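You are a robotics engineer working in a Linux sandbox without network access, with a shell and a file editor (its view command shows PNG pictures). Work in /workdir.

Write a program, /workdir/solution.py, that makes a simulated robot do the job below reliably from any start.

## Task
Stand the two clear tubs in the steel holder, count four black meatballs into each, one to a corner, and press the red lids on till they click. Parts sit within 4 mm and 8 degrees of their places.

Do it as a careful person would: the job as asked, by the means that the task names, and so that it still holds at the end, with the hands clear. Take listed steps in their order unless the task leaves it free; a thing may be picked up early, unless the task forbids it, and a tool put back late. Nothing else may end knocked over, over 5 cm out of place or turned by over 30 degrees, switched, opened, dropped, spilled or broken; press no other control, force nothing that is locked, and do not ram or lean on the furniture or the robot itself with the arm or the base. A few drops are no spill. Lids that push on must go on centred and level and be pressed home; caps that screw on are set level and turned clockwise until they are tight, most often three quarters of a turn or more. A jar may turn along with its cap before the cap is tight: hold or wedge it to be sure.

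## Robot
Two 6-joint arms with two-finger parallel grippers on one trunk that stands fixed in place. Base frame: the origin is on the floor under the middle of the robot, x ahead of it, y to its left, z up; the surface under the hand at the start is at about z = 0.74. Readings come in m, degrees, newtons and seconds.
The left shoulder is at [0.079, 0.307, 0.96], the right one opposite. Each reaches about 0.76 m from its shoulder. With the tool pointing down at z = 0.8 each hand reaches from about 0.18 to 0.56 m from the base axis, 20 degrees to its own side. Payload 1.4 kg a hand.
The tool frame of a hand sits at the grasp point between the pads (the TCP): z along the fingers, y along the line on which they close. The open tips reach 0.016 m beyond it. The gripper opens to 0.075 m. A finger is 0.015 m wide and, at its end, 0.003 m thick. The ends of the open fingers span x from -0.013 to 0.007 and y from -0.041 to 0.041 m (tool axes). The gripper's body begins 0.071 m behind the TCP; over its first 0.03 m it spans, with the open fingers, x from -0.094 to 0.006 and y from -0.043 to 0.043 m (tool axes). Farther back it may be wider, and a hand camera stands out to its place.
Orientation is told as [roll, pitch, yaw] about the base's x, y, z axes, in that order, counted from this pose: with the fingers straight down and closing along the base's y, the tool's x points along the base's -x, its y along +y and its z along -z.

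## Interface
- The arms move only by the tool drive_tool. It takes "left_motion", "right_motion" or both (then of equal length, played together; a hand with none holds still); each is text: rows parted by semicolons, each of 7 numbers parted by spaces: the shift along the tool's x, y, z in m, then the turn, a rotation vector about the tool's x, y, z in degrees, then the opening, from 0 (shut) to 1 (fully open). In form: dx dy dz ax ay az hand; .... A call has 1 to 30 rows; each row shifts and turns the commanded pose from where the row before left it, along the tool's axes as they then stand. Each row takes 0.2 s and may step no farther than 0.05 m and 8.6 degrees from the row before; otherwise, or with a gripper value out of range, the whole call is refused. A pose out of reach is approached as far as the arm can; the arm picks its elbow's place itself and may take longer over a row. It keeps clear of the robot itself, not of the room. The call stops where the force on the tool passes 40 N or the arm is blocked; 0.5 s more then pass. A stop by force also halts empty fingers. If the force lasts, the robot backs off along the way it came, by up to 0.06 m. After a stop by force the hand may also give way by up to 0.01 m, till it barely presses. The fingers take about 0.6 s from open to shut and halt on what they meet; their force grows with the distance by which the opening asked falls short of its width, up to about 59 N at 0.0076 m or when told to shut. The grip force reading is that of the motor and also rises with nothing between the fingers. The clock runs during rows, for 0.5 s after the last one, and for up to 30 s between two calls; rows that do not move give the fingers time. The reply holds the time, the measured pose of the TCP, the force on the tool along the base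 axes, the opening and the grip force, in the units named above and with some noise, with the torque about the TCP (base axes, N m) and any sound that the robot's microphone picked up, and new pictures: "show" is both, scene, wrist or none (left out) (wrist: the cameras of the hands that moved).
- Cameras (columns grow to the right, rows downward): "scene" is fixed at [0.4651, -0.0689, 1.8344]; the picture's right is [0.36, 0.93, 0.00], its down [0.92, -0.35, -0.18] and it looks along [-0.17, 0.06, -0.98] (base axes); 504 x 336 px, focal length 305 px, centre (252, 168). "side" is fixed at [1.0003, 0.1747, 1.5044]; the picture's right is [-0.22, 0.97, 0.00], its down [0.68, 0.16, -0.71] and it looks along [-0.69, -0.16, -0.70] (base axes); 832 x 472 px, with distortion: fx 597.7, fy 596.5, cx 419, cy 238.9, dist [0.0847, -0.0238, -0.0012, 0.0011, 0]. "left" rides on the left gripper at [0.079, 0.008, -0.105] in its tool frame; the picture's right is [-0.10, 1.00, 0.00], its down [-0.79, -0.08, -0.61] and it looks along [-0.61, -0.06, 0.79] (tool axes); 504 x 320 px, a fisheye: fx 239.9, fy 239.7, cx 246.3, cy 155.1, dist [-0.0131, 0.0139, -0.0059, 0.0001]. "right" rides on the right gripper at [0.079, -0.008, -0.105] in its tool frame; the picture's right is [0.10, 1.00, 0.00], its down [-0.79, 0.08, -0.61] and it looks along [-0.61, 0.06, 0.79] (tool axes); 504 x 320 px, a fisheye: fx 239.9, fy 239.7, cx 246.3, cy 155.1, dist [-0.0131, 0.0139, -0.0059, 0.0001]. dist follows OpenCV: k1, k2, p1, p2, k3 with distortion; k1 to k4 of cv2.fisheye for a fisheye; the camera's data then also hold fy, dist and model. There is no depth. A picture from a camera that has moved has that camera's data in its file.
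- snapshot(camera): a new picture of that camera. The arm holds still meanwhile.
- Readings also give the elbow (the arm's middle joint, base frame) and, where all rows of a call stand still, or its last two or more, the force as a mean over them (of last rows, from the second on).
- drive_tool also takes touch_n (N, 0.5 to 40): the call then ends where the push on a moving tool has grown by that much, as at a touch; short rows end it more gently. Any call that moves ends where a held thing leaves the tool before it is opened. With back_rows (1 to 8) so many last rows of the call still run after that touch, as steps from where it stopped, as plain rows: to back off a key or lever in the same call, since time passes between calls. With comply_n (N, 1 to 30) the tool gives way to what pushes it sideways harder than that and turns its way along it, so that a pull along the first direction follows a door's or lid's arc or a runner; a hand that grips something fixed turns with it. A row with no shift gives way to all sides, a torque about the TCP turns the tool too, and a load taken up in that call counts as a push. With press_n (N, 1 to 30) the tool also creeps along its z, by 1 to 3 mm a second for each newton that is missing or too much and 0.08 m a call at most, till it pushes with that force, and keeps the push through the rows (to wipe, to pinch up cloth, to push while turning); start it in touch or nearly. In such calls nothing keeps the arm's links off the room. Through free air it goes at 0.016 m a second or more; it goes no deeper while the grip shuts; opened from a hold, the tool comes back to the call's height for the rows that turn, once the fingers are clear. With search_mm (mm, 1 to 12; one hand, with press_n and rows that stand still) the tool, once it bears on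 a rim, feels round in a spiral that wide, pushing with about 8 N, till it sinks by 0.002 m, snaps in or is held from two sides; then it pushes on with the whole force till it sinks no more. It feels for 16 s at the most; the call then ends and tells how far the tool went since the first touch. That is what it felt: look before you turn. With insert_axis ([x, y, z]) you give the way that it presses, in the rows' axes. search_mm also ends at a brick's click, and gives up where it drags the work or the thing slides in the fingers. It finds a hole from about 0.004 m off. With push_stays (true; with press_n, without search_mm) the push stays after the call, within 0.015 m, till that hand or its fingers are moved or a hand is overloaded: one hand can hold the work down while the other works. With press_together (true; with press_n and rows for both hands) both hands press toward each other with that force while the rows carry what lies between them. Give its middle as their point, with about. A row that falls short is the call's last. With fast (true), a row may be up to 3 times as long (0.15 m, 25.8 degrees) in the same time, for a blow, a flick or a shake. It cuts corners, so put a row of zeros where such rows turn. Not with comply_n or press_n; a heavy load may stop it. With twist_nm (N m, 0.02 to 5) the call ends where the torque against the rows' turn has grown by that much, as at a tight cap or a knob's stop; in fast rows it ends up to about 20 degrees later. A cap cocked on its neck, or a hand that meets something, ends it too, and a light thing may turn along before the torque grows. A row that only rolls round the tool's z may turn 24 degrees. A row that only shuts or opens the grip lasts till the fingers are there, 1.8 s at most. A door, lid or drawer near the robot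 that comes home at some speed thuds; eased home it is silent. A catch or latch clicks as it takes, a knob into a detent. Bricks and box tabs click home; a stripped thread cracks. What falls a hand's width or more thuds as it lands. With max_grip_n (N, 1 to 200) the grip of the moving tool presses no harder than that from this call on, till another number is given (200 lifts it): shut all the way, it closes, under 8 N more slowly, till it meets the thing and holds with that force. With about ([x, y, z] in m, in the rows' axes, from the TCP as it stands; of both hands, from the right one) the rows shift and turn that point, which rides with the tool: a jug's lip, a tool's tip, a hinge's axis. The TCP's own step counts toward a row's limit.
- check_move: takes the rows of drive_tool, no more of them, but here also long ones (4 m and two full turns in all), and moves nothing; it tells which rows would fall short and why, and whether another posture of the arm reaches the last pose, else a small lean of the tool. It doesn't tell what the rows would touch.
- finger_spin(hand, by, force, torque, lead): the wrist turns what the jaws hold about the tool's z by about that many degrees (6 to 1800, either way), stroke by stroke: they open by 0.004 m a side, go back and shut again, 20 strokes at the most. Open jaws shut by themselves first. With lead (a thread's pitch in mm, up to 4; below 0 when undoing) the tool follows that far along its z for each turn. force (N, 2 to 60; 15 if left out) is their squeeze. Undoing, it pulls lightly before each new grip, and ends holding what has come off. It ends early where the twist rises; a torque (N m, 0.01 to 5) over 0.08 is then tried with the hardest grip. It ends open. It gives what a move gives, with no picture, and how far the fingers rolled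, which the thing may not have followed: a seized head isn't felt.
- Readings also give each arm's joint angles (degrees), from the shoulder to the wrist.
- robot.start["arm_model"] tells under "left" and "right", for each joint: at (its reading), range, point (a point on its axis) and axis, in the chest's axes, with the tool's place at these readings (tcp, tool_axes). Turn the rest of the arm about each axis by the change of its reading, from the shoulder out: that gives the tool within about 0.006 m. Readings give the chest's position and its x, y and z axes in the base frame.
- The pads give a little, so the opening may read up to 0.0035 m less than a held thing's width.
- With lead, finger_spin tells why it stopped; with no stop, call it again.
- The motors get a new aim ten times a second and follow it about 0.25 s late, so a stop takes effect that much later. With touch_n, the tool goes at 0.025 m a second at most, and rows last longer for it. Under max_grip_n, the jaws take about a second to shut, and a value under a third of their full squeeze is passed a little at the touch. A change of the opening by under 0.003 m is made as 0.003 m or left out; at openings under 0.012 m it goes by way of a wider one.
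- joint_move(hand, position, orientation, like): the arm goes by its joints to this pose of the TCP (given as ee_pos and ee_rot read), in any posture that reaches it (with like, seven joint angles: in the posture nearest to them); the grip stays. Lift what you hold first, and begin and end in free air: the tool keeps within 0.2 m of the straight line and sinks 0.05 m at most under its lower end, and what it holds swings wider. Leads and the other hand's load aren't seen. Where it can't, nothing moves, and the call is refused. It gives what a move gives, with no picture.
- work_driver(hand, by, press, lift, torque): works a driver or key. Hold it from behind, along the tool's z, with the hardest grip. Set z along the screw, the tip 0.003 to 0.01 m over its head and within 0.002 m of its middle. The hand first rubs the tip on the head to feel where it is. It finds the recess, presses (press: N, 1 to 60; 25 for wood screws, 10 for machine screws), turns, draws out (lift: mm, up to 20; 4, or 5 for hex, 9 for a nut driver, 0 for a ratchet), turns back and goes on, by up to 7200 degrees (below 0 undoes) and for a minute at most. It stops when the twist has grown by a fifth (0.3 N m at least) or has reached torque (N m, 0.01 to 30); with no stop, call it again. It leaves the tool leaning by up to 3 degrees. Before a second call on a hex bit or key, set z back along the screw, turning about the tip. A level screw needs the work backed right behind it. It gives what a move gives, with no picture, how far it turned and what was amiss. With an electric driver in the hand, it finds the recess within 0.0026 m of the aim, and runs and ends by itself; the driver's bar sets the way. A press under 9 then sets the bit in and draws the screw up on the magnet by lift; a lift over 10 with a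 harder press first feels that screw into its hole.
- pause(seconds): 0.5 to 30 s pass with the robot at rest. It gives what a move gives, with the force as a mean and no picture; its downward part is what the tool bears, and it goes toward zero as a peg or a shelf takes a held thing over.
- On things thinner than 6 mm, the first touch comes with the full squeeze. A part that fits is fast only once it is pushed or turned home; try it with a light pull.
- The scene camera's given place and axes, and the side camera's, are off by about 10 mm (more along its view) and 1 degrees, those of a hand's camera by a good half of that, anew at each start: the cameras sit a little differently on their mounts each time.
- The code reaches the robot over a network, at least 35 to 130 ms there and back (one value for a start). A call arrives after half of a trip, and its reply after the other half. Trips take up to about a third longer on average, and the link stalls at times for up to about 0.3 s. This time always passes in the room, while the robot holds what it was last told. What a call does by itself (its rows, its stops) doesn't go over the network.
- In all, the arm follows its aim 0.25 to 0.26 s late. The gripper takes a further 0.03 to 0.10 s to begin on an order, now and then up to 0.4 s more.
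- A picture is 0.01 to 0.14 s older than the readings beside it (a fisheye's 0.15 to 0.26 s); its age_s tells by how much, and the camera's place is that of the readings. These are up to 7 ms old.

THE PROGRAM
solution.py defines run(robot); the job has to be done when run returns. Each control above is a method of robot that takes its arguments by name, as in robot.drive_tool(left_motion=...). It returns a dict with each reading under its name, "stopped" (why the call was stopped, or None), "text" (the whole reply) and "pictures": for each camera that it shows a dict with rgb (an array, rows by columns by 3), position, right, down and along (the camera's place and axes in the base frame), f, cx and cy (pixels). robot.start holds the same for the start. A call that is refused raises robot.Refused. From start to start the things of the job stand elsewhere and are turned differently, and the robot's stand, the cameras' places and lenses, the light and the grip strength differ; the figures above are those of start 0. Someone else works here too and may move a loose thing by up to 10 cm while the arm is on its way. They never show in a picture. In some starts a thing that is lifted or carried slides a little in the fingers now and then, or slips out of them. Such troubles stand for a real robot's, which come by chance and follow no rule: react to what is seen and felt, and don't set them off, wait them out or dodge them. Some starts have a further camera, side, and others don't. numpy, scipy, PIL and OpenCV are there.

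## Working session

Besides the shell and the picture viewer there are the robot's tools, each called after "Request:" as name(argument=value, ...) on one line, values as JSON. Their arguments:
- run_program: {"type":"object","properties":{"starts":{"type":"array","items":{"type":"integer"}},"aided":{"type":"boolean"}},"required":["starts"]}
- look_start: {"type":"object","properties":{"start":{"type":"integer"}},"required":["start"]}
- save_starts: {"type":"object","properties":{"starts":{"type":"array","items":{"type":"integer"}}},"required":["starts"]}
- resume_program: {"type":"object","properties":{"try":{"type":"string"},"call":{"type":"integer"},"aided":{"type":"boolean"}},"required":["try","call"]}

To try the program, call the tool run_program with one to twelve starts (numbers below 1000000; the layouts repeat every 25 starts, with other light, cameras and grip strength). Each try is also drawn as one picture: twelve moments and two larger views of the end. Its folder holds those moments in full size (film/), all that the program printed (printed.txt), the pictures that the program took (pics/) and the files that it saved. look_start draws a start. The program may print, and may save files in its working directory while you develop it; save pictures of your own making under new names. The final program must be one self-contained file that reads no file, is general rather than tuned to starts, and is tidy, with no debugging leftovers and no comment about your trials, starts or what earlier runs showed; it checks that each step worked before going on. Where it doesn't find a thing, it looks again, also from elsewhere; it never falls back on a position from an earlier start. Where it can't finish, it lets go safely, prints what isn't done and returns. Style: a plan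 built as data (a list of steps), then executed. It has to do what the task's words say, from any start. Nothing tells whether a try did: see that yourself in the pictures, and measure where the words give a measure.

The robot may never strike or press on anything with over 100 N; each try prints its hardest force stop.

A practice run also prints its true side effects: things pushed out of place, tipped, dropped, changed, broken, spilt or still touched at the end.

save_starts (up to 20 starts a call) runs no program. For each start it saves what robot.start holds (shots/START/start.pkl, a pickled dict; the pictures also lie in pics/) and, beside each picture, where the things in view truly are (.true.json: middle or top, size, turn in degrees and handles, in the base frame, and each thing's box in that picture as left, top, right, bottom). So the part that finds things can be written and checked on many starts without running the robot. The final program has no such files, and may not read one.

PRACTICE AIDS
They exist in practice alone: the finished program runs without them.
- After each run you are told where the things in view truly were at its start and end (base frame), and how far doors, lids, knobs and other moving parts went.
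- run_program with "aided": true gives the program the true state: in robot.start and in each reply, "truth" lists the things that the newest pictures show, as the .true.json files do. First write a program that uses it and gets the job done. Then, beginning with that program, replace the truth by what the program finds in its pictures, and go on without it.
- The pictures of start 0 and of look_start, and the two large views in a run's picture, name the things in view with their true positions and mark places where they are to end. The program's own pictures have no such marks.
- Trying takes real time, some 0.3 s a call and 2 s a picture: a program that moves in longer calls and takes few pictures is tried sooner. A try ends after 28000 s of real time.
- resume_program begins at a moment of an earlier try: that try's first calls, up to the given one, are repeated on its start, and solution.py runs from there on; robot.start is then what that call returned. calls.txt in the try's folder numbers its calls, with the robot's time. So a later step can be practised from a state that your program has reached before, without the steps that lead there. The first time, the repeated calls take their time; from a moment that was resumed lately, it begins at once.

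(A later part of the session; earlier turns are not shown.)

```bash
cd /workdir; wc -l src/*; cat src/60_arm* src/80_moves*
```

```text
    98 src/10_geometry.py
    30 src/20_sizes.py
   224 src/30_view.py
   131 src/40_models.py
   300 src/50_find.py
   356 src/60_arm.py
   242 src/70_bench.py
   217 src/80_moves.py
   592 src/90_job.py
  2190 total
# ---------------------------------------------------------------- the arms

JOINTS = [0, 1, 3, 4, 5, 6]                     # the third of the seven readings is a dummy
ROW_SHIFT, ROW_TURN, MOST_ROWS = 0.048, 8.3 * DEG, 30
FELL_SHORT = "fell short"
PLAY = 0.2 * DEG                                # half the slack between a motor and its link
# A joint trails its command by its droop and its friction, and creeps no finer than in steps of its slip.
DROOP = np.radians([0, -0.32, -0.2, -0.05, 0, 0])
FRICTION = np.radians([0.33, 1.53, 1.03, 1.12, 0.88, 0.85])
FRICTION_BY_LOAD = np.radians([0, 0.11, 0.15, 0, 0, 0])
SLIP = np.radians([0.22, 0.5, 0.45, 0.35, 0.25, 0.35])
STIFFNESS = np.array([80.0, 80, 80, 10, 10, 10])    # N m a radian


class Chain:
    """The nominal kinematics of an arm, in the base frame, for many sets of joint angles at once."""

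    def __init__(self, model, chest):
        self.zero = np.radians(model["at"])[JOINTS]
        self.low, self.high = np.radians(model["range"])[JOINTS].T
        self.points = apply(chest, model["point"])[JOINTS]
        self.axes = unit(np.array(model["axis"])[JOINTS] @ chest[:3, :3].T)
        self.tool = chest @ pose(proper(model["tool_axes"]), model["tcp"])
        upper, fore = unit(np.diff(self.points[1:4], axis=0))
        self.low[2] = max(self.low[2], self.zero[2] - np.arccos(upper @ fore) + 8 * DEG)    # never quite stretched

    def forward(self, angles):
        """Tool poses, Jacobians (shift of the TCP, turn) and points on the joint axes."""
        change = np.atleast_2d(angles) - self.zero
        link = np.tile(np.eye(4), (len(change), 1, 1))
        axes, points = np.zeros((2, len(change), 6, 3))
        for j, (axis, point) in enumerate(zip(self.axes, self.points)):
            axes[:, j], points[:, j] = link[:, :3, :3] @ axis, link[:, :3, :3] @ point + link[:, :3, 3]
            skew, angle = np.cross(np.eye(3), axis), change[:, j, None, None]
            step = np.tile(np.eye(4), (len(change), 1, 1))
            step[:, :3, :3] += np.sin(angle) * skew + (1 - np.cos(angle)) * (skew @ skew)
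            step[:, :3, 3] = point - step[:, :3, :3] @ point
            link = link @ step
        tools = link @ self.tool
        slopes = np.concatenate([np.cross(axes, tools[:, None, :3, 3] - points), axes], 2).transpose(0, 2, 1)
        return tools, slopes, points

    def seed(self, goals):
        """Joint angles near those that reach the goals with the elbow up."""
        wrist = goals[:, :3, 3] - 0.045 * goals[:, :3, 0] - 0.17 * goals[:, :3, 2] - self.points[0]
        bearing = np.arctan2(wrist[:, 1], wrist[:, 0])
        angles = np.tile(np.radians([0.0, 40, 75, 55, 90, 0]), (len(goals), 1))
        angles[:, 0] = bearing * self.axes[0, 2]
        tools, slopes, _ = self.forward(angles)
        lacking = np.cross(tools[:, :3, 1], goals[:, :3, 1])
        angles[:, 5] = np.arctan2((lacking * slopes[:, 3:, 5]).sum(1), (tools[:, :3, 1] * goals[:, :3, 1]).sum(1))
        return angles

    def solve(self, goals, angles=None):
        """Joint angles for the goals, and whether each is met."""
        angles = self.seed(goals) if angles is None else np.tile(angles, (len(goals), 1))
        for _ in range(25):
            tools, slopes, _ = self.forward(angles)
            error = np.c_[goals[:, :3, 3] - tools[:, :3, 3],
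                          Rotation.from_matrix(goals[:, :3, :3] @ tools[:, :3, :3].transpose(0, 2, 1)).as_rotvec()]
            if np.abs(error).max() < 2e-6:
                break
            back = slopes.transpose(0, 2, 1)
            step = np.linalg.solve(back @ slopes + 2e-5 * np.eye(6), back @ error[..., None])[..., 0]
            angles = angles + step / np.maximum(1, np.abs(step).max(1, keepdims=True) / 0.35)
            angles[:, 2] = np.maximum(angles[:, 2], self.low[2])
        return angles, np.abs(error).max(1) < 1e-3

    def weight_torques(self, angles):
        """Roughly what the arm's own weight loads each joint with, in N m."""
        tools, slopes, points = self.forward(angles)
        masses = ((1, points[:, 1:3].mean(1), 14.0), (2, points[:, 2:4].mean(1), 10.0), (3, points[:, 4], 5.0),
                  (5, (tools @ [-0.04, 0, -0.11, 1])[:, :3], 9.0))
        torques = np.zeros((len(tools), 6))
        for last, centre, weight in masses:
            moment = np.cross(centre[:, None] - points, -weight * UP)
            torques[:, :last + 1] += (moment * slopes[:, 3:].transpose(0, 2, 1)).sum(-1)[:, :last + 1]
        return torques - [0, 9.0, 4.8, 0.4, 0, 0]


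class Arm:
    """One arm. It learns from its camera where it truly is, and leads its joints against their friction.

    Poses are those of the real fingers, in the station frame. The learnt errors are, for each joint, an offset,
    a share of slack and a give under weight, and last a shift and turn of the station itself.
    """

    def __init__(self, robot, hand):
        self.robot, self.hand = robot, hand
        start = robot.start
        self.chain = Chain(start["arm_model"][hand], pose(proper(start["chest axes"]), start["chest position"]))
        self.station, self.local = np.eye(4), np.eye(4)
        self.errors = np.r_[np.zeros(6), -PLAY * np.array([1, 0.2, 0, 1, 1, 1]), np.zeros(10)]
        self.error_doubt = np.diag(np.square(np.r_[
            np.array([1.2, 2, 2, 2.5, 1.5, 3.5]) * DEG, np.full(6, 0.07 * DEG),
            np.array([0, 0.12, 0.25, 0.8, 1.5, 0]) * DEG, 0.018, 0.018, 0.004, 1.5 * DEG]))
        self.slack, self.droop, self.more_friction = np.zeros(6), DROOP, np.zeros(6)
        self.stubborn = np.zeros(6)             # the further lead for joints that did not stir when last asked to
        self.shunned = []                       # postures in which the present step has gone wrong
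        self.clicked, self.stopped, self.synced = False, None, False
        self.read(start)
        self.command = self.angles
        self.grip = min(self.opening / FULL_OPENING, 1.0)
        self.mount = inverse(self.told) @ View(start["pictures"][hand]).told
        self.held, self.hold, self.ready = None, None, False

    def read(self, reply):
        self.reply = reply
        rot = Rotation.from_euler("xyz", reply[self.hand + "_ee_rot"], degrees=True).as_matrix() @ TOOL_DOWN
        self.told = pose(rot, reply[self.hand + "_ee_pos"])
        coarse = np.radians(reply[self.hand + "_joint angles"])[JOINTS]
        tools, slopes, _ = self.chain.forward(coarse)
        slope = slopes[0, :3]
        gain = slope.T @ np.linalg.inv(slope @ slope.T + 0.01 * np.eye(3))
        self.angles = coarse + gain @ (self.told[:3, 3] - tools[0, :3, 3])
        self.opening = reply[self.hand + "_gripper_width"]
        self.force = self.station[:3, :3].T @ reply[self.hand + "_wrist_force"]
        self.clicked |= any(sound in str(reply.get("heard")) for sound in ("click", "snap"))

    # ---- where the hand truly is

    def frame(self):
        """The base frame as seen from the station."""
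        return self.local @ flat(*self.errors[18:]) @ inverse(self.station)

    def bend(self, angles, slack):
        """How far the links stand from their motors' readings."""
        return self.errors[:6] + self.errors[6:12] * slack + self.errors[12:18] * self.chain.weight_torques(angles)[0]

    def links(self):
        return self.angles + self.bend(self.angles, self.slack)

    def tools(self, links):
        return self.frame() @ self.chain.forward(links)[0]

    @property
    def pose(self):
        return self.tools(self.links())[0]

    def shoulder(self):
        return apply(self.frame(), self.chain.points[1])

    def slopes(self):
        """How each joint shifts and turns the TCP, along the station's axes."""
        return np.kron(np.eye(2), self.frame()[:3, :3]) @ self.chain.forward(self.links())[1][0]

    def reach(self, goals, near=None):
        """Link angles for the goals, and how far each stays inside the joints' ranges (below 0: out of reach)."""
        links, met = self.chain.solve(inverse(self.frame()) @ np.array(goals).reshape(-1, 4, 4), near)
        motors = links - self.errors[:6]
        room = np.minimum(motors - self.chain.low, self.chain.high - motors).min(1)
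        return links, np.where(met, room, -1.0)

    def spheres(self, links, opening, load=()):
        """Centres and radii of spheres that enclose the hand, its load and the forearm, in each of these postures."""
        tools, _, points = self.chain.forward(links)
        hand = np.array([*hand_spheres(opening, self.mount[:3, 3]), *load])
        forearm = np.linspace(points[:, 2], points[:, 3], 6, axis=1)
        centres = np.concatenate([hand[:, :3] @ tools[:, :3, :3].transpose(0, 2, 1) + tools[:, None, :3, 3],
                                  forearm, points[:, 4:5]], 1)
        return apply(self.frame(), centres), np.r_[hand[:, 3], np.full(7, 0.05)]

    def view(self):
        """What the hand's camera shows now, placed by the arm's readings."""
        if self.hand not in self.reply.get("pictures", ()):
            self.send([], 1, show="wrist")
        view = View(self.reply["pictures"][self.hand])
        view.free = gripper_mask(view, self.mount, self.opening)
        self.local = np.eye(4)
        joints = carry_over(pose(None, self.pose[:3, 3]))
        stray = joints @ spread(0.0011, 0.0009, 0.28, 0.22) @ joints.T
        joints = joints @ self.slopes()
        self.error_slopes = np.c_[joints, joints * self.slack, joints * self.chain.weight_torques(self.angles),
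                                  np.eye(6)[:, [0, 1, 2, 5]]]
        view.pose = self.pose @ self.mount
        view.doubt = self.error_slopes @ self.error_doubt @ self.error_slopes.T + stray
        return view

    def learn_place(self, view, fit):
        """Corrects the newest view, and what is known of the arm, by a fit of the station's edges."""
        info, wrong = fit.info / 2, six_of(inverse(view.pose @ fit.pose))
        gain = self.error_doubt @ self.error_slopes.T @ np.linalg.solve(np.eye(6) + info @ view.doubt, info)
        self.errors = self.errors + gain @ wrong
        self.error_doubt = self.error_doubt - gain @ self.error_slopes @ self.error_doubt
        view.pose, view.doubt = inverse(fit.pose), 2 * fit.doubt
        self.local = view.pose @ inverse(self.pose @ self.mount)

    def find_mount(self):
        """Finds how the camera really sits on the hand from the outline of the fingers at two openings."""
        seen, to_tool = inverse(self.mount), carry_over(self.mount)
        doubt = to_tool @ spread(0.004, 0.0075, 0.4, 0.4) @ to_tool.T
        info, pull, found = np.linalg.inv(doubt), np.zeros(6), 0
        for opening in (0.03, FULL_OPENING):
            self.set_fingers(opening, show="wrist")
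            view = self.view()
            fit = fit_edges(view, lambda eye: gripper_edges(self.hand, self.opening), seen, doubt, mask=view.lens)
            if fit.support > 0.6:
                info, pull, found = info + fit.info, pull + fit.pull, found + 1
        if found == 2:
            self.mount = inverse(seen @ nudge(np.linalg.solve(info, pull)))
        return found == 2

    # ---- moving

    def friction(self, angles):
        return FRICTION + self.more_friction + FRICTION_BY_LOAD * self.chain.weight_torques(angles)[0]

    def sync(self):
        """The robot never tells its commanded pose: makes it a known one, that in which the arm stands without strain."""
        self.command = np.clip(self.angles + self.droop, self.chain.low, self.chain.high)
        tool = self.chain.forward(self.command)[0][0]
        angles = Rotation.from_matrix(tool[:3, :3] @ TOOL_DOWN.T).as_euler("xyz", degrees=True)
        try:
            self.read(self.robot.joint_move(hand=self.hand, position=tool[:3, 3].tolist(), orientation=angles.tolist(),
                                            like=np.insert(self.command / DEG, 2, 0).tolist()))
            self.synced = True
        except self.robot.Refused:
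            self.synced = False

    def send(self, commands, still=0, **options):
        """Drives through the commanded joint angles, then stands for some rows; tells why it stopped, if it did."""
        commands = np.clip(np.reshape(commands, (-1, 6)), self.chain.low - 2 * DEG, self.chain.high)
        rows, tools = [], self.chain.forward([self.command, *commands])[0]
        for before, after in zip(tools, tools[1:]):
            step = six_of(inverse(before) @ after)
            parts = int(max(np.linalg.norm(step[:3]) / ROW_SHIFT, np.linalg.norm(step[3:]) / ROW_TURN)) + 1
            for k in range(parts):
                rows.append(np.r_[turn(-step[3:] * k / parts) @ step[:3], step[3:] / DEG] / parts)
        rows += [np.zeros(6)] * still
        for first in range(0, len(rows), MOST_ROWS):
            text = "; ".join(" ".join(f"{v:.6f}" for v in (*row, self.grip)) for row in rows[first:first + MOST_ROWS])
            now = {key: value for key, value in options.items() if key != "show" or first + MOST_ROWS >= len(rows)}
            self.read(self.robot.drive_tool(**{self.hand + "_motion": text}, **now))
            self.stopped = self.reply["stopped"] or (FELL_SHORT if "out of reach" in self.reply["text"] else None)
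            if self.stopped:
                break
        if len(commands):
            self.command = commands[-1]
        if self.stopped or "press_n" in options or len(commands) and not self.synced:
            self.sync()
        return self.stopped

    def follow(self, path, free=True, show=False):
        """Takes the links through the given angles, one set a row.

        A move through free air ends with the strain taken off the joints, which would else creep on.
        """
        start, friction = self.angles, self.friction(self.angles)
        heading = np.clip((self.command - start - self.droop) / friction, -0.75, 0.75)
        last, slack, commands, run = self.links(), self.slack, [], np.zeros(6)
        for links in path:
            moving = np.abs(links - last) > 0.03 * DEG
            way = np.where(moving, np.sign(links - last), heading)
            run = np.where(way * heading > 0, run, 0) + np.abs(links - last) * moving
            slack, last = np.where(moving, way, slack), np.where(moving, links, last)
            if not commands and np.abs(way - heading).max() > 0.5:
                commands.append(start + self.droop + 0.85 * friction * way)
            heading, rest = way, last - self.bend(last, slack) + self.droop
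            commands.append(rest + self.friction(last) * way)
        extra = self.stubborn * (self.stubborn * heading > 0) * (run > 0)
        aim = commands.pop() + extra
        stopped = self.send(commands + [aim] * 3 + [aim, rest] * free, **({"show": "wrist"} if show else {}))
        gone = self.angles - start
< truncated lines 275-322 >
...t, reachable = np.inf, self.reach(goal, self.links())[1][0] > -1 * DEG
        for left in range(tries * reachable, -1, -1):
            miss, slopes = self.miss(goal) / within, self.slopes() / within[:, None]
            nearest = min(nearest, np.abs(miss).max())
            if nearest < 1 or np.abs(miss).max() > 2 * nearest + 2 or not left:
                break
            choices = []
            for chosen in np.array(list(itertools.product((0, 1), repeat=6)))[1:]:
                part = slopes * chosen
                step = np.linalg.solve(part.T @ part + np.eye(6) * (0.3 / DEG) ** 2, part.T @ miss)
                least = SLIP - np.abs(self.errors[6:12] * (np.sign(step) - self.slack))
                step = np.sign(step) * np.maximum(np.abs(step), np.maximum(least, 0.05 * DEG)) * chosen
                choices.append((np.sum((miss - slopes @ step) ** 2) + np.sum((0.42 * SLIP * part) ** 2), step))
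            step = min(choices, key=lambda choice: choice[0])[1]
            rows = 1 + int(np.abs(step).max() / (1.2 * DEG))
            if self.follow(np.linspace(self.links(), self.links() + step, rows + 1)[1:]):
                return False
        return np.abs(miss).max() < 1

    def push(self, goal, force, rows=4):
        """Aims the soft joints so far past the goal that the hand, once held up there, pushes with this force."""
        links = self.reach(goal, self.links())[0][0]
        torques = self.slopes()[:3].T @ force
        aim = links - self.bend(links, self.slack) + self.droop + torques / STIFFNESS + self.friction(links) * np.tanh(torques / STIFFNESS / FRICTION)
        return self.send(np.linspace(self.command, aim, rows + 1)[1:], 2)

    def press(self, force):
        """Lets the robot itself bear straight down with this force for a while."""
        return self.send([], 15, press_n=force, insert_axis=(-self.told[2, :3]).tolist())

    def relax(self):
        """Takes all strain off the joints, so that the hand neither pushes nor springs when it lets go."""
        return self.send(np.linspace(self.command, self.angles + self.droop, 3)[1:])

    def set_fingers(self, opening, force=200, **options):
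        self.grip = float(np.clip(opening / FULL_OPENING, 0, 1))
        self.send([], 2, max_grip_n=force, **options)


def eased(seconds):
    """The share of a move that is done after each row, gentle at its start and at its end."""
    rows = int(seconds / 0.2 + 1.8)
    speeds = np.minimum(1, np.minimum((np.arange(rows) + 1) / 1.5, (rows - np.arange(rows)) / 2.5))
    return np.cumsum(speeds) / speeds.sum()


# ---------------------------------------------------------------- choosing grasps and ways

# How a kind is taken: the height of the grip on it, the openings to come with, the squeeze, the width that it then
# has, in how many turns it can be taken, and how far the hand must rise till the fingertips are clear of it.
Handling = namedtuple("Handling", "height openings force width turns clear")
HANDLING = {"tub": Handling(0.0215, (FULL_OPENING,), 12, 0.0655, 4, 0.024),
            "lid": Handling(0.019, (0.042,), 30, 0.021, 12, 0.018),
            "ball": Handling(0.0015, (0.043, 0.037), 5, 0.0275, 24, 0.026)}
Grasp = namedtuple("Grasp", "cost arm thing hold opening")
Stroke = namedtuple("Stroke", "cost start length")

# A tub or lid is set on its place as by feel: it comes down beside it with one corner low, is drawn in till that
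# corner catches, and is then levelled. Each stage: the shift toward the low corner, the tilt in degrees, the height.
HOOKING = {"tub": ((-0.004, 7, 0.021), (-0.004, 7, 0.013), (0.006, 7, 0.013), (0.006, 5, 0.004), (0.0035, 0, -0.003)),
           "lid": ((0.0045, 8, 0.013), (0.0045, 8, 0.003), (-0.007, 8, 0.003), (-0.008, 0, -0.005))}

GRIP_POINT = np.array([-0.001, 0, 0.0095])      # the spot between the pads that bears a thing, in tool axes
VIEW_POINT = np.array([0.024, 0, 0.07])         # a spot that the hand's camera sees well, in front of the fingers
PITCHES = np.radians([-20, -10, 0, 10, 20, 28, 35, 41, 46, 50])
STEEP_LEAN = 31 * DEG                           # beyond it the camera cannot tell how deep a ball sits in the fingers
ROLLED_TO = 45 * DEG                            # how far past a ball's top the fingertips go as they roll it
HOVER = 0.055
PARKED = np.radians([-45, 5, 90, 85, 90, 0])


def hand_poses(point, tool_point, turns=24):
    """Tool poses, in many turns and leans, that bring a point of the tool to this point."""
    rots = [turn([0, 0, 2 * np.pi * k / turns]) @ turn([0, -pitch, 0]) @ TOOL_DOWN for k in range(turns) for pitch in PITCHES]
    return np.array([pose(rot, point - rot @ tool_point) for rot in rots])


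def raised(poses, height, way=UP):
    return pose(None, height * way) @ poses


def load_spheres(arm):
    """Spheres (x, y, z, radius) in tool axes that enclose what the hand holds."""
    if not arm.held:
        return []
    if arm.held.kind == "ball":
        return [(*arm.hold[:3, 3], BALL_RADIUS)]
    ticks = np.linspace(-1, 1, 4) * (HALF_SIZES[arm.held.kind] - 0.005)
    return [(*apply(arm.hold, [x, y, 0.008]), 0.008) for x in ticks for y in ticks]


def pose_costs(bench, arm, goals, opening, without=None, wanted=0.008, load=(), rise=0.0):
    """How awkward each tool pose is, come to from this far above it, and its link angles.

    Awkward are things close by, a leaning hand, joints near their ends and an elbow too straight for fine moves.
    """
    links, room = arm.reach(goals)
    elbow = links[:, 2].copy()
    if rise and (room > 0).any():
        higher, room_there = arm.reach(raised(goals[room > 0], rise))
        elbow[room > 0] = np.minimum(elbow[room > 0], higher[:, 2])
        room[room > 0] = np.minimum(room[room > 0], room_there)
    costs, fine = np.full(len(goals), np.inf), room > 0.5 * DEG
    if fine.any():
        hard, soft = bench.gaps(*arm.spheres(links[fine], opening, load), without)
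        crowded = (np.maximum(wanted - hard, 0) / wanted * 2) ** 2 + np.maximum(wanted / 4 - hard, 0) / 0.0002
        costs[fine] = (crowded.sum(1) + (np.maximum(wanted + 0.004 - soft, 0) / 0.008) ** 2
                       + (np.maximum(12 * DEG - room[fine], 0) / (4 * DEG)) ** 2 + (lean_of(goals[fine]) / (25 * DEG)) ** 2
                       + (np.maximum(48 * DEG + arm.errors[2] - elbow[fine], 0) / (5.5 * DEG)) ** 2)
        for shunned in arm.shunned:
            costs += 5 * np.exp(-np.sum(((links - shunned) / (14 * DEG)) ** 2, axis=1))
    return costs, links


def way_costs(start, ends):
    return np.abs(ends - start) @ np.array([0.3, 0.3, 0.3, 0.3, 1.0, 0.5])


def drop_poses(arm, cell, rim, opening, centre):
    """Tool poses that hold a ball's centre over the cell with the fingertips just above the rim."""
    goals = hand_poses(cell, centre)
    spheres = np.array(hand_spheres(opening, arm.mount[:3, 3]))
    tips = spheres[spheres[:, 2] > 0]
    goals[:, 2, 3] = rim + 0.004 - (goals[:, 2, :3] @ tips[:, :3].T - tips[:, 3]).min(1)
    return goals


def tipping_cost(angle):
    """A ball that comes down tipped from the side it lay on rolls off its place."""
    return 12 * np.tanh((angle / (14 * DEG)) ** 2)


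def drop_costs(bench, arm, cell):
    """For each pitch at which a ball is taken: how awkward it is to drop it into the cell."""
    goals = drop_poses(arm, cell, cell[2] - TUB_WALL - BALL_REST + TUB_HEIGHT, 0.036, GRIP_POINT)
    costs = pose_costs(bench, arm, goals, 0.036, wanted=0.004, rise=0.02)[0].reshape(-1, len(PITCHES)).min(0)
    return np.where(PITCHES > STEEP_LEAN, 5, (costs + tipping_cost(PITCHES[:, None] - PITCHES)).min(1))


def spread_poses(pocket, corner):
    """Tool poses with the shut fingertips amid a tub's balls, such that they open along the corner's diagonal."""
    spots = [pocket.cell(shift * unit(np.array([corner[1], -corner[0]]))) + 0.008 * UP for shift in (-0.002, -0.001, 0, 0.001, 0.002)]
    turns = [turn([0, 0, yaw_of(pocket.tub.pose) + np.arctan2(corner[1], corner[0]) + side * np.pi / 2]) for side in (1, -1)]
    leans = [turn([roll * DEG, -pitch * DEG, 0]) @ TOOL_DOWN for roll in (-24, -12, 0, 12, 24) for pitch in (-25, -12, 0, 12, 25)]
    return np.array([pose(a @ b, spot) @ pose(None, [0, 0, -0.011]) for spot in spots for a in turns for b in leans])


def spread_opening(arm, tool, centre):
    """The opening at which a finger of the tool in this pose has pushed a ball's centre as far as this point."""
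    openings, local = np.arange(0.007, 0.02, 0.0005), apply(inverse(tool), centre)
    spheres = np.array([hand_spheres(opening, arm.mount[:3, 3]) for opening in openings])
    gaps = (np.linalg.norm(spheres[..., :3] - local, axis=-1) - spheres[..., 3]).min(1)
    return openings[np.abs(gaps - BALL_RADIUS).argmin()]


def grasps(bench, arm, things, target):
    """The best way for the arm to take each of the things at each opening, so that it can also set it on the target."""
    kind = things[0].kind
    handling = HANDLING[kind]
    holds = hand_poses(handling.height * UP, GRIP_POINT, handling.turns)
    later = np.tile(drop_costs(bench, arm, target[:3, 3]), handling.turns) if kind == "ball" else 0
    shut = [sphere for sphere in hand_spheres(handling.width, arm.mount[:3, 3]) if sphere[2] > 0.01]
    for thing in things:
        for opening in handling.openings:
            costs, links = pose_costs(bench, arm, thing.pose @ holds, opening, thing, load=shut, rise=HOVER)
            costs += later + way_costs(arm.links(), links) + (opening < handling.openings[0])
            fine = np.isfinite(costs)
            if kind != "ball" and fine.any():
                ends, there = zip(*(pose_costs(bench, arm, end @ holds[fine], opening, thing, rise=0.03)
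                                    for end in quarters(target)))
                costs[fine] += np.min(np.array(ends) + way_costs(links[fine], np.array(there)), axis=0)
            yield Grasp(costs.min() + 8 * max(0.85 - thing.score, 0), arm, thing, holds[costs.argmin()], opening)


def hardship(bench, arm, ball, centre):
    """How hard the ball would be to take if it lay with its centre there."""
    handling, outward = HANDLING["ball"], centre - arm.shoulder()
    goals = hand_poses(centre + handling.height * UP, GRIP_POINT)
    costs = pose_costs(bench, arm, goals[goals[:, :3, 2] @ (outward * [1, 1, 0]) >= 0], handling.openings[-1], ball)[0]
    return min(costs.min(), 50) + 400 * max(np.linalg.norm(outward[:2]) - 0.56, 0)


def easier_way(bench, arm, ball):
    """The way in which the ball is free to roll to where it is easier to take; None if there is none."""
    centre, lengths = ball.pose[:3, 3], np.arange(19) * 0.005
    options = [(hardship(bench, arm, ball, centre), None)]
    for angle in np.arange(24) * np.pi / 12:
        way = np.array([np.cos(angle), np.sin(angle), 0])
        path = centre + np.outer(lengths, way)
        gaps, levels = bench.gaps(path[:, None] + 0.004 * UP, BALL_RADIUS, ball)[0].min(1), ground(path, bench.holder)
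        free = np.cumprod((gaps > min(gaps[0], 0.003) - 0.0004) & (levels == levels[0])).sum()
        options += [(hardship(bench, arm, ball, path[k]) + 200 * lengths[k], way) for k in (4, 8, 13, 18) if k < free]
    return min(options, key=lambda option: option[0])[1]


def crown_poses(arm, spot):
    """Tool poses with the lowest part of the shut fingertips at the spot. Rolled on its side, the hand reaches farthest."""
    outward = turn([0, 0, np.arctan2(*(spot - arm.shoulder())[1::-1])])
    rots = np.array([outward @ turn([0, 0, swing * DEG]) @ turn([0, -lean * DEG, 0]) @ TOOL_DOWN @ turn([0, 0, roll * DEG])
                     for swing in (-12, 0, 12) for lean in (0, 20, 35, 45, 52, 56, 60, 63) for roll in range(-105, 106, 15)])
    tips = square(0, 0, FINGER_FRONT[0, 0], FINGER_FRONT[0, 1], FINGER_FRONT[0, 2]) @ rots.transpose(0, 2, 1)
    shares = np.exp(-tips[..., 2:] / 0.004)
    return np.array([pose(rot, spot - tip) for rot, tip in zip(rots, (tips * shares).sum(1) / shares.sum(1))])


def best_stroke(bench, arm, ball, way):
    """The best stroke over the ball's crown that rolls it this way; its first tool pose is given from the ball's centre."""
    centre, options = ball.pose[:3, 3], []
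    for first in np.radians([-25, -10, 5, 20]):
        goals = crown_poses(arm, centre + BALL_RADIUS * (np.sin(first) * way + np.cos(first) * UP))
        length = BALL_RADIUS * (ROLLED_TO - first + np.sin(ROLLED_TO) - np.sin(first))
        costs = sum(pose_costs(bench, arm, raised(goals, gone, way), 0, ball, 0.006)[0] for gone in (0, length))
        options.append(Stroke(costs.min() + 20 * first, pose(None, -centre) @ goals[costs.argmin()], length))
    return min(options, key=lambda stroke: stroke.cost)


def hooked(target, end, way, stage):
    """The pose of a load that is to end at end on the target, at a stage of being hooked on by the corner that lies this way."""
    shift, tilt, height = stage
    return target @ pose(turn(tilt * DEG * unit(np.cross(UP, way))), shift * way + height * UP) @ inverse(target) @ end


def lean_of(tools):
    return np.arccos(np.clip(-tools[..., 2, 2], -1, 1))


def free_spots(bench, thing):
    """Level poses on the board, for a ball also in the tray, in which the thing could be laid down."""
    spots = field((*BOARD[:2], 0.2), 0.03).reshape(-1, 3)
    apart = np.minimum(outside(TRAY, spots), outside(PLATE, apply(inverse(bench.holder), spots)))
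    free = (apart > 0.035) & (outside(BOARD, spots) < -0.022)
    if thing.kind == "ball":
        free |= outside(TRAY, spots) < -0.028
        spots[:, 2] = ground(spots, bench.holder) + BALL_REST
    return np.array([flat(*spot, yaw) for spot in spots[free] for yaw in np.arange(12) * np.pi / 6])


def route(bench, arm, end):
    """The postures, from the present one to the end, between which even arcs keep the arm and its load clear."""
    start, load = arm.links(), load_spheres(arm)
    ends = arm.tools([start, end])

    def gap(postures):
        hard, soft = bench.gaps(*arm.spheres(postures, arm.opening, load), arm.held)
        return np.minimum(hard.min(1), soft + 0.004)

    routes, at_ends = [[start, end]], gap([start, end])
    for lift in (0.005, 0.025, 0.05, 0.09, 0.14):
        top = ends[:, 2, 3].max() + lift
        tops = [arm.lifted(links, top - at[2, 3]) for at, links in zip(ends, (start, end))]
        routes += [[start, tops[0], end], [start, tops[1], end], [start, *tops, end]]
    best = None
    for postures in routes:
        samples = np.concatenate([np.linspace(a, b, 3 + int(np.abs(b - a).max() / (2.5 * DEG))) for a, b in zip(postures, postures[1:])])
        gone = np.linalg.norm(arm.tools(samples)[:, None, :3, 3] - ends[:, :3, 3], axis=-1)
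        wanted = np.minimum((at_ends - 0.003 + 0.25 * gone).min(1), 0.018 if arm.ready else 0.04)
        lack = (wanted - gap(samples)).max()
        if lack <= 0:
            return postures
        best = min(best or (lack, postures), (lack, postures), key=lambda pair: pair[0])
    return best[1]
```

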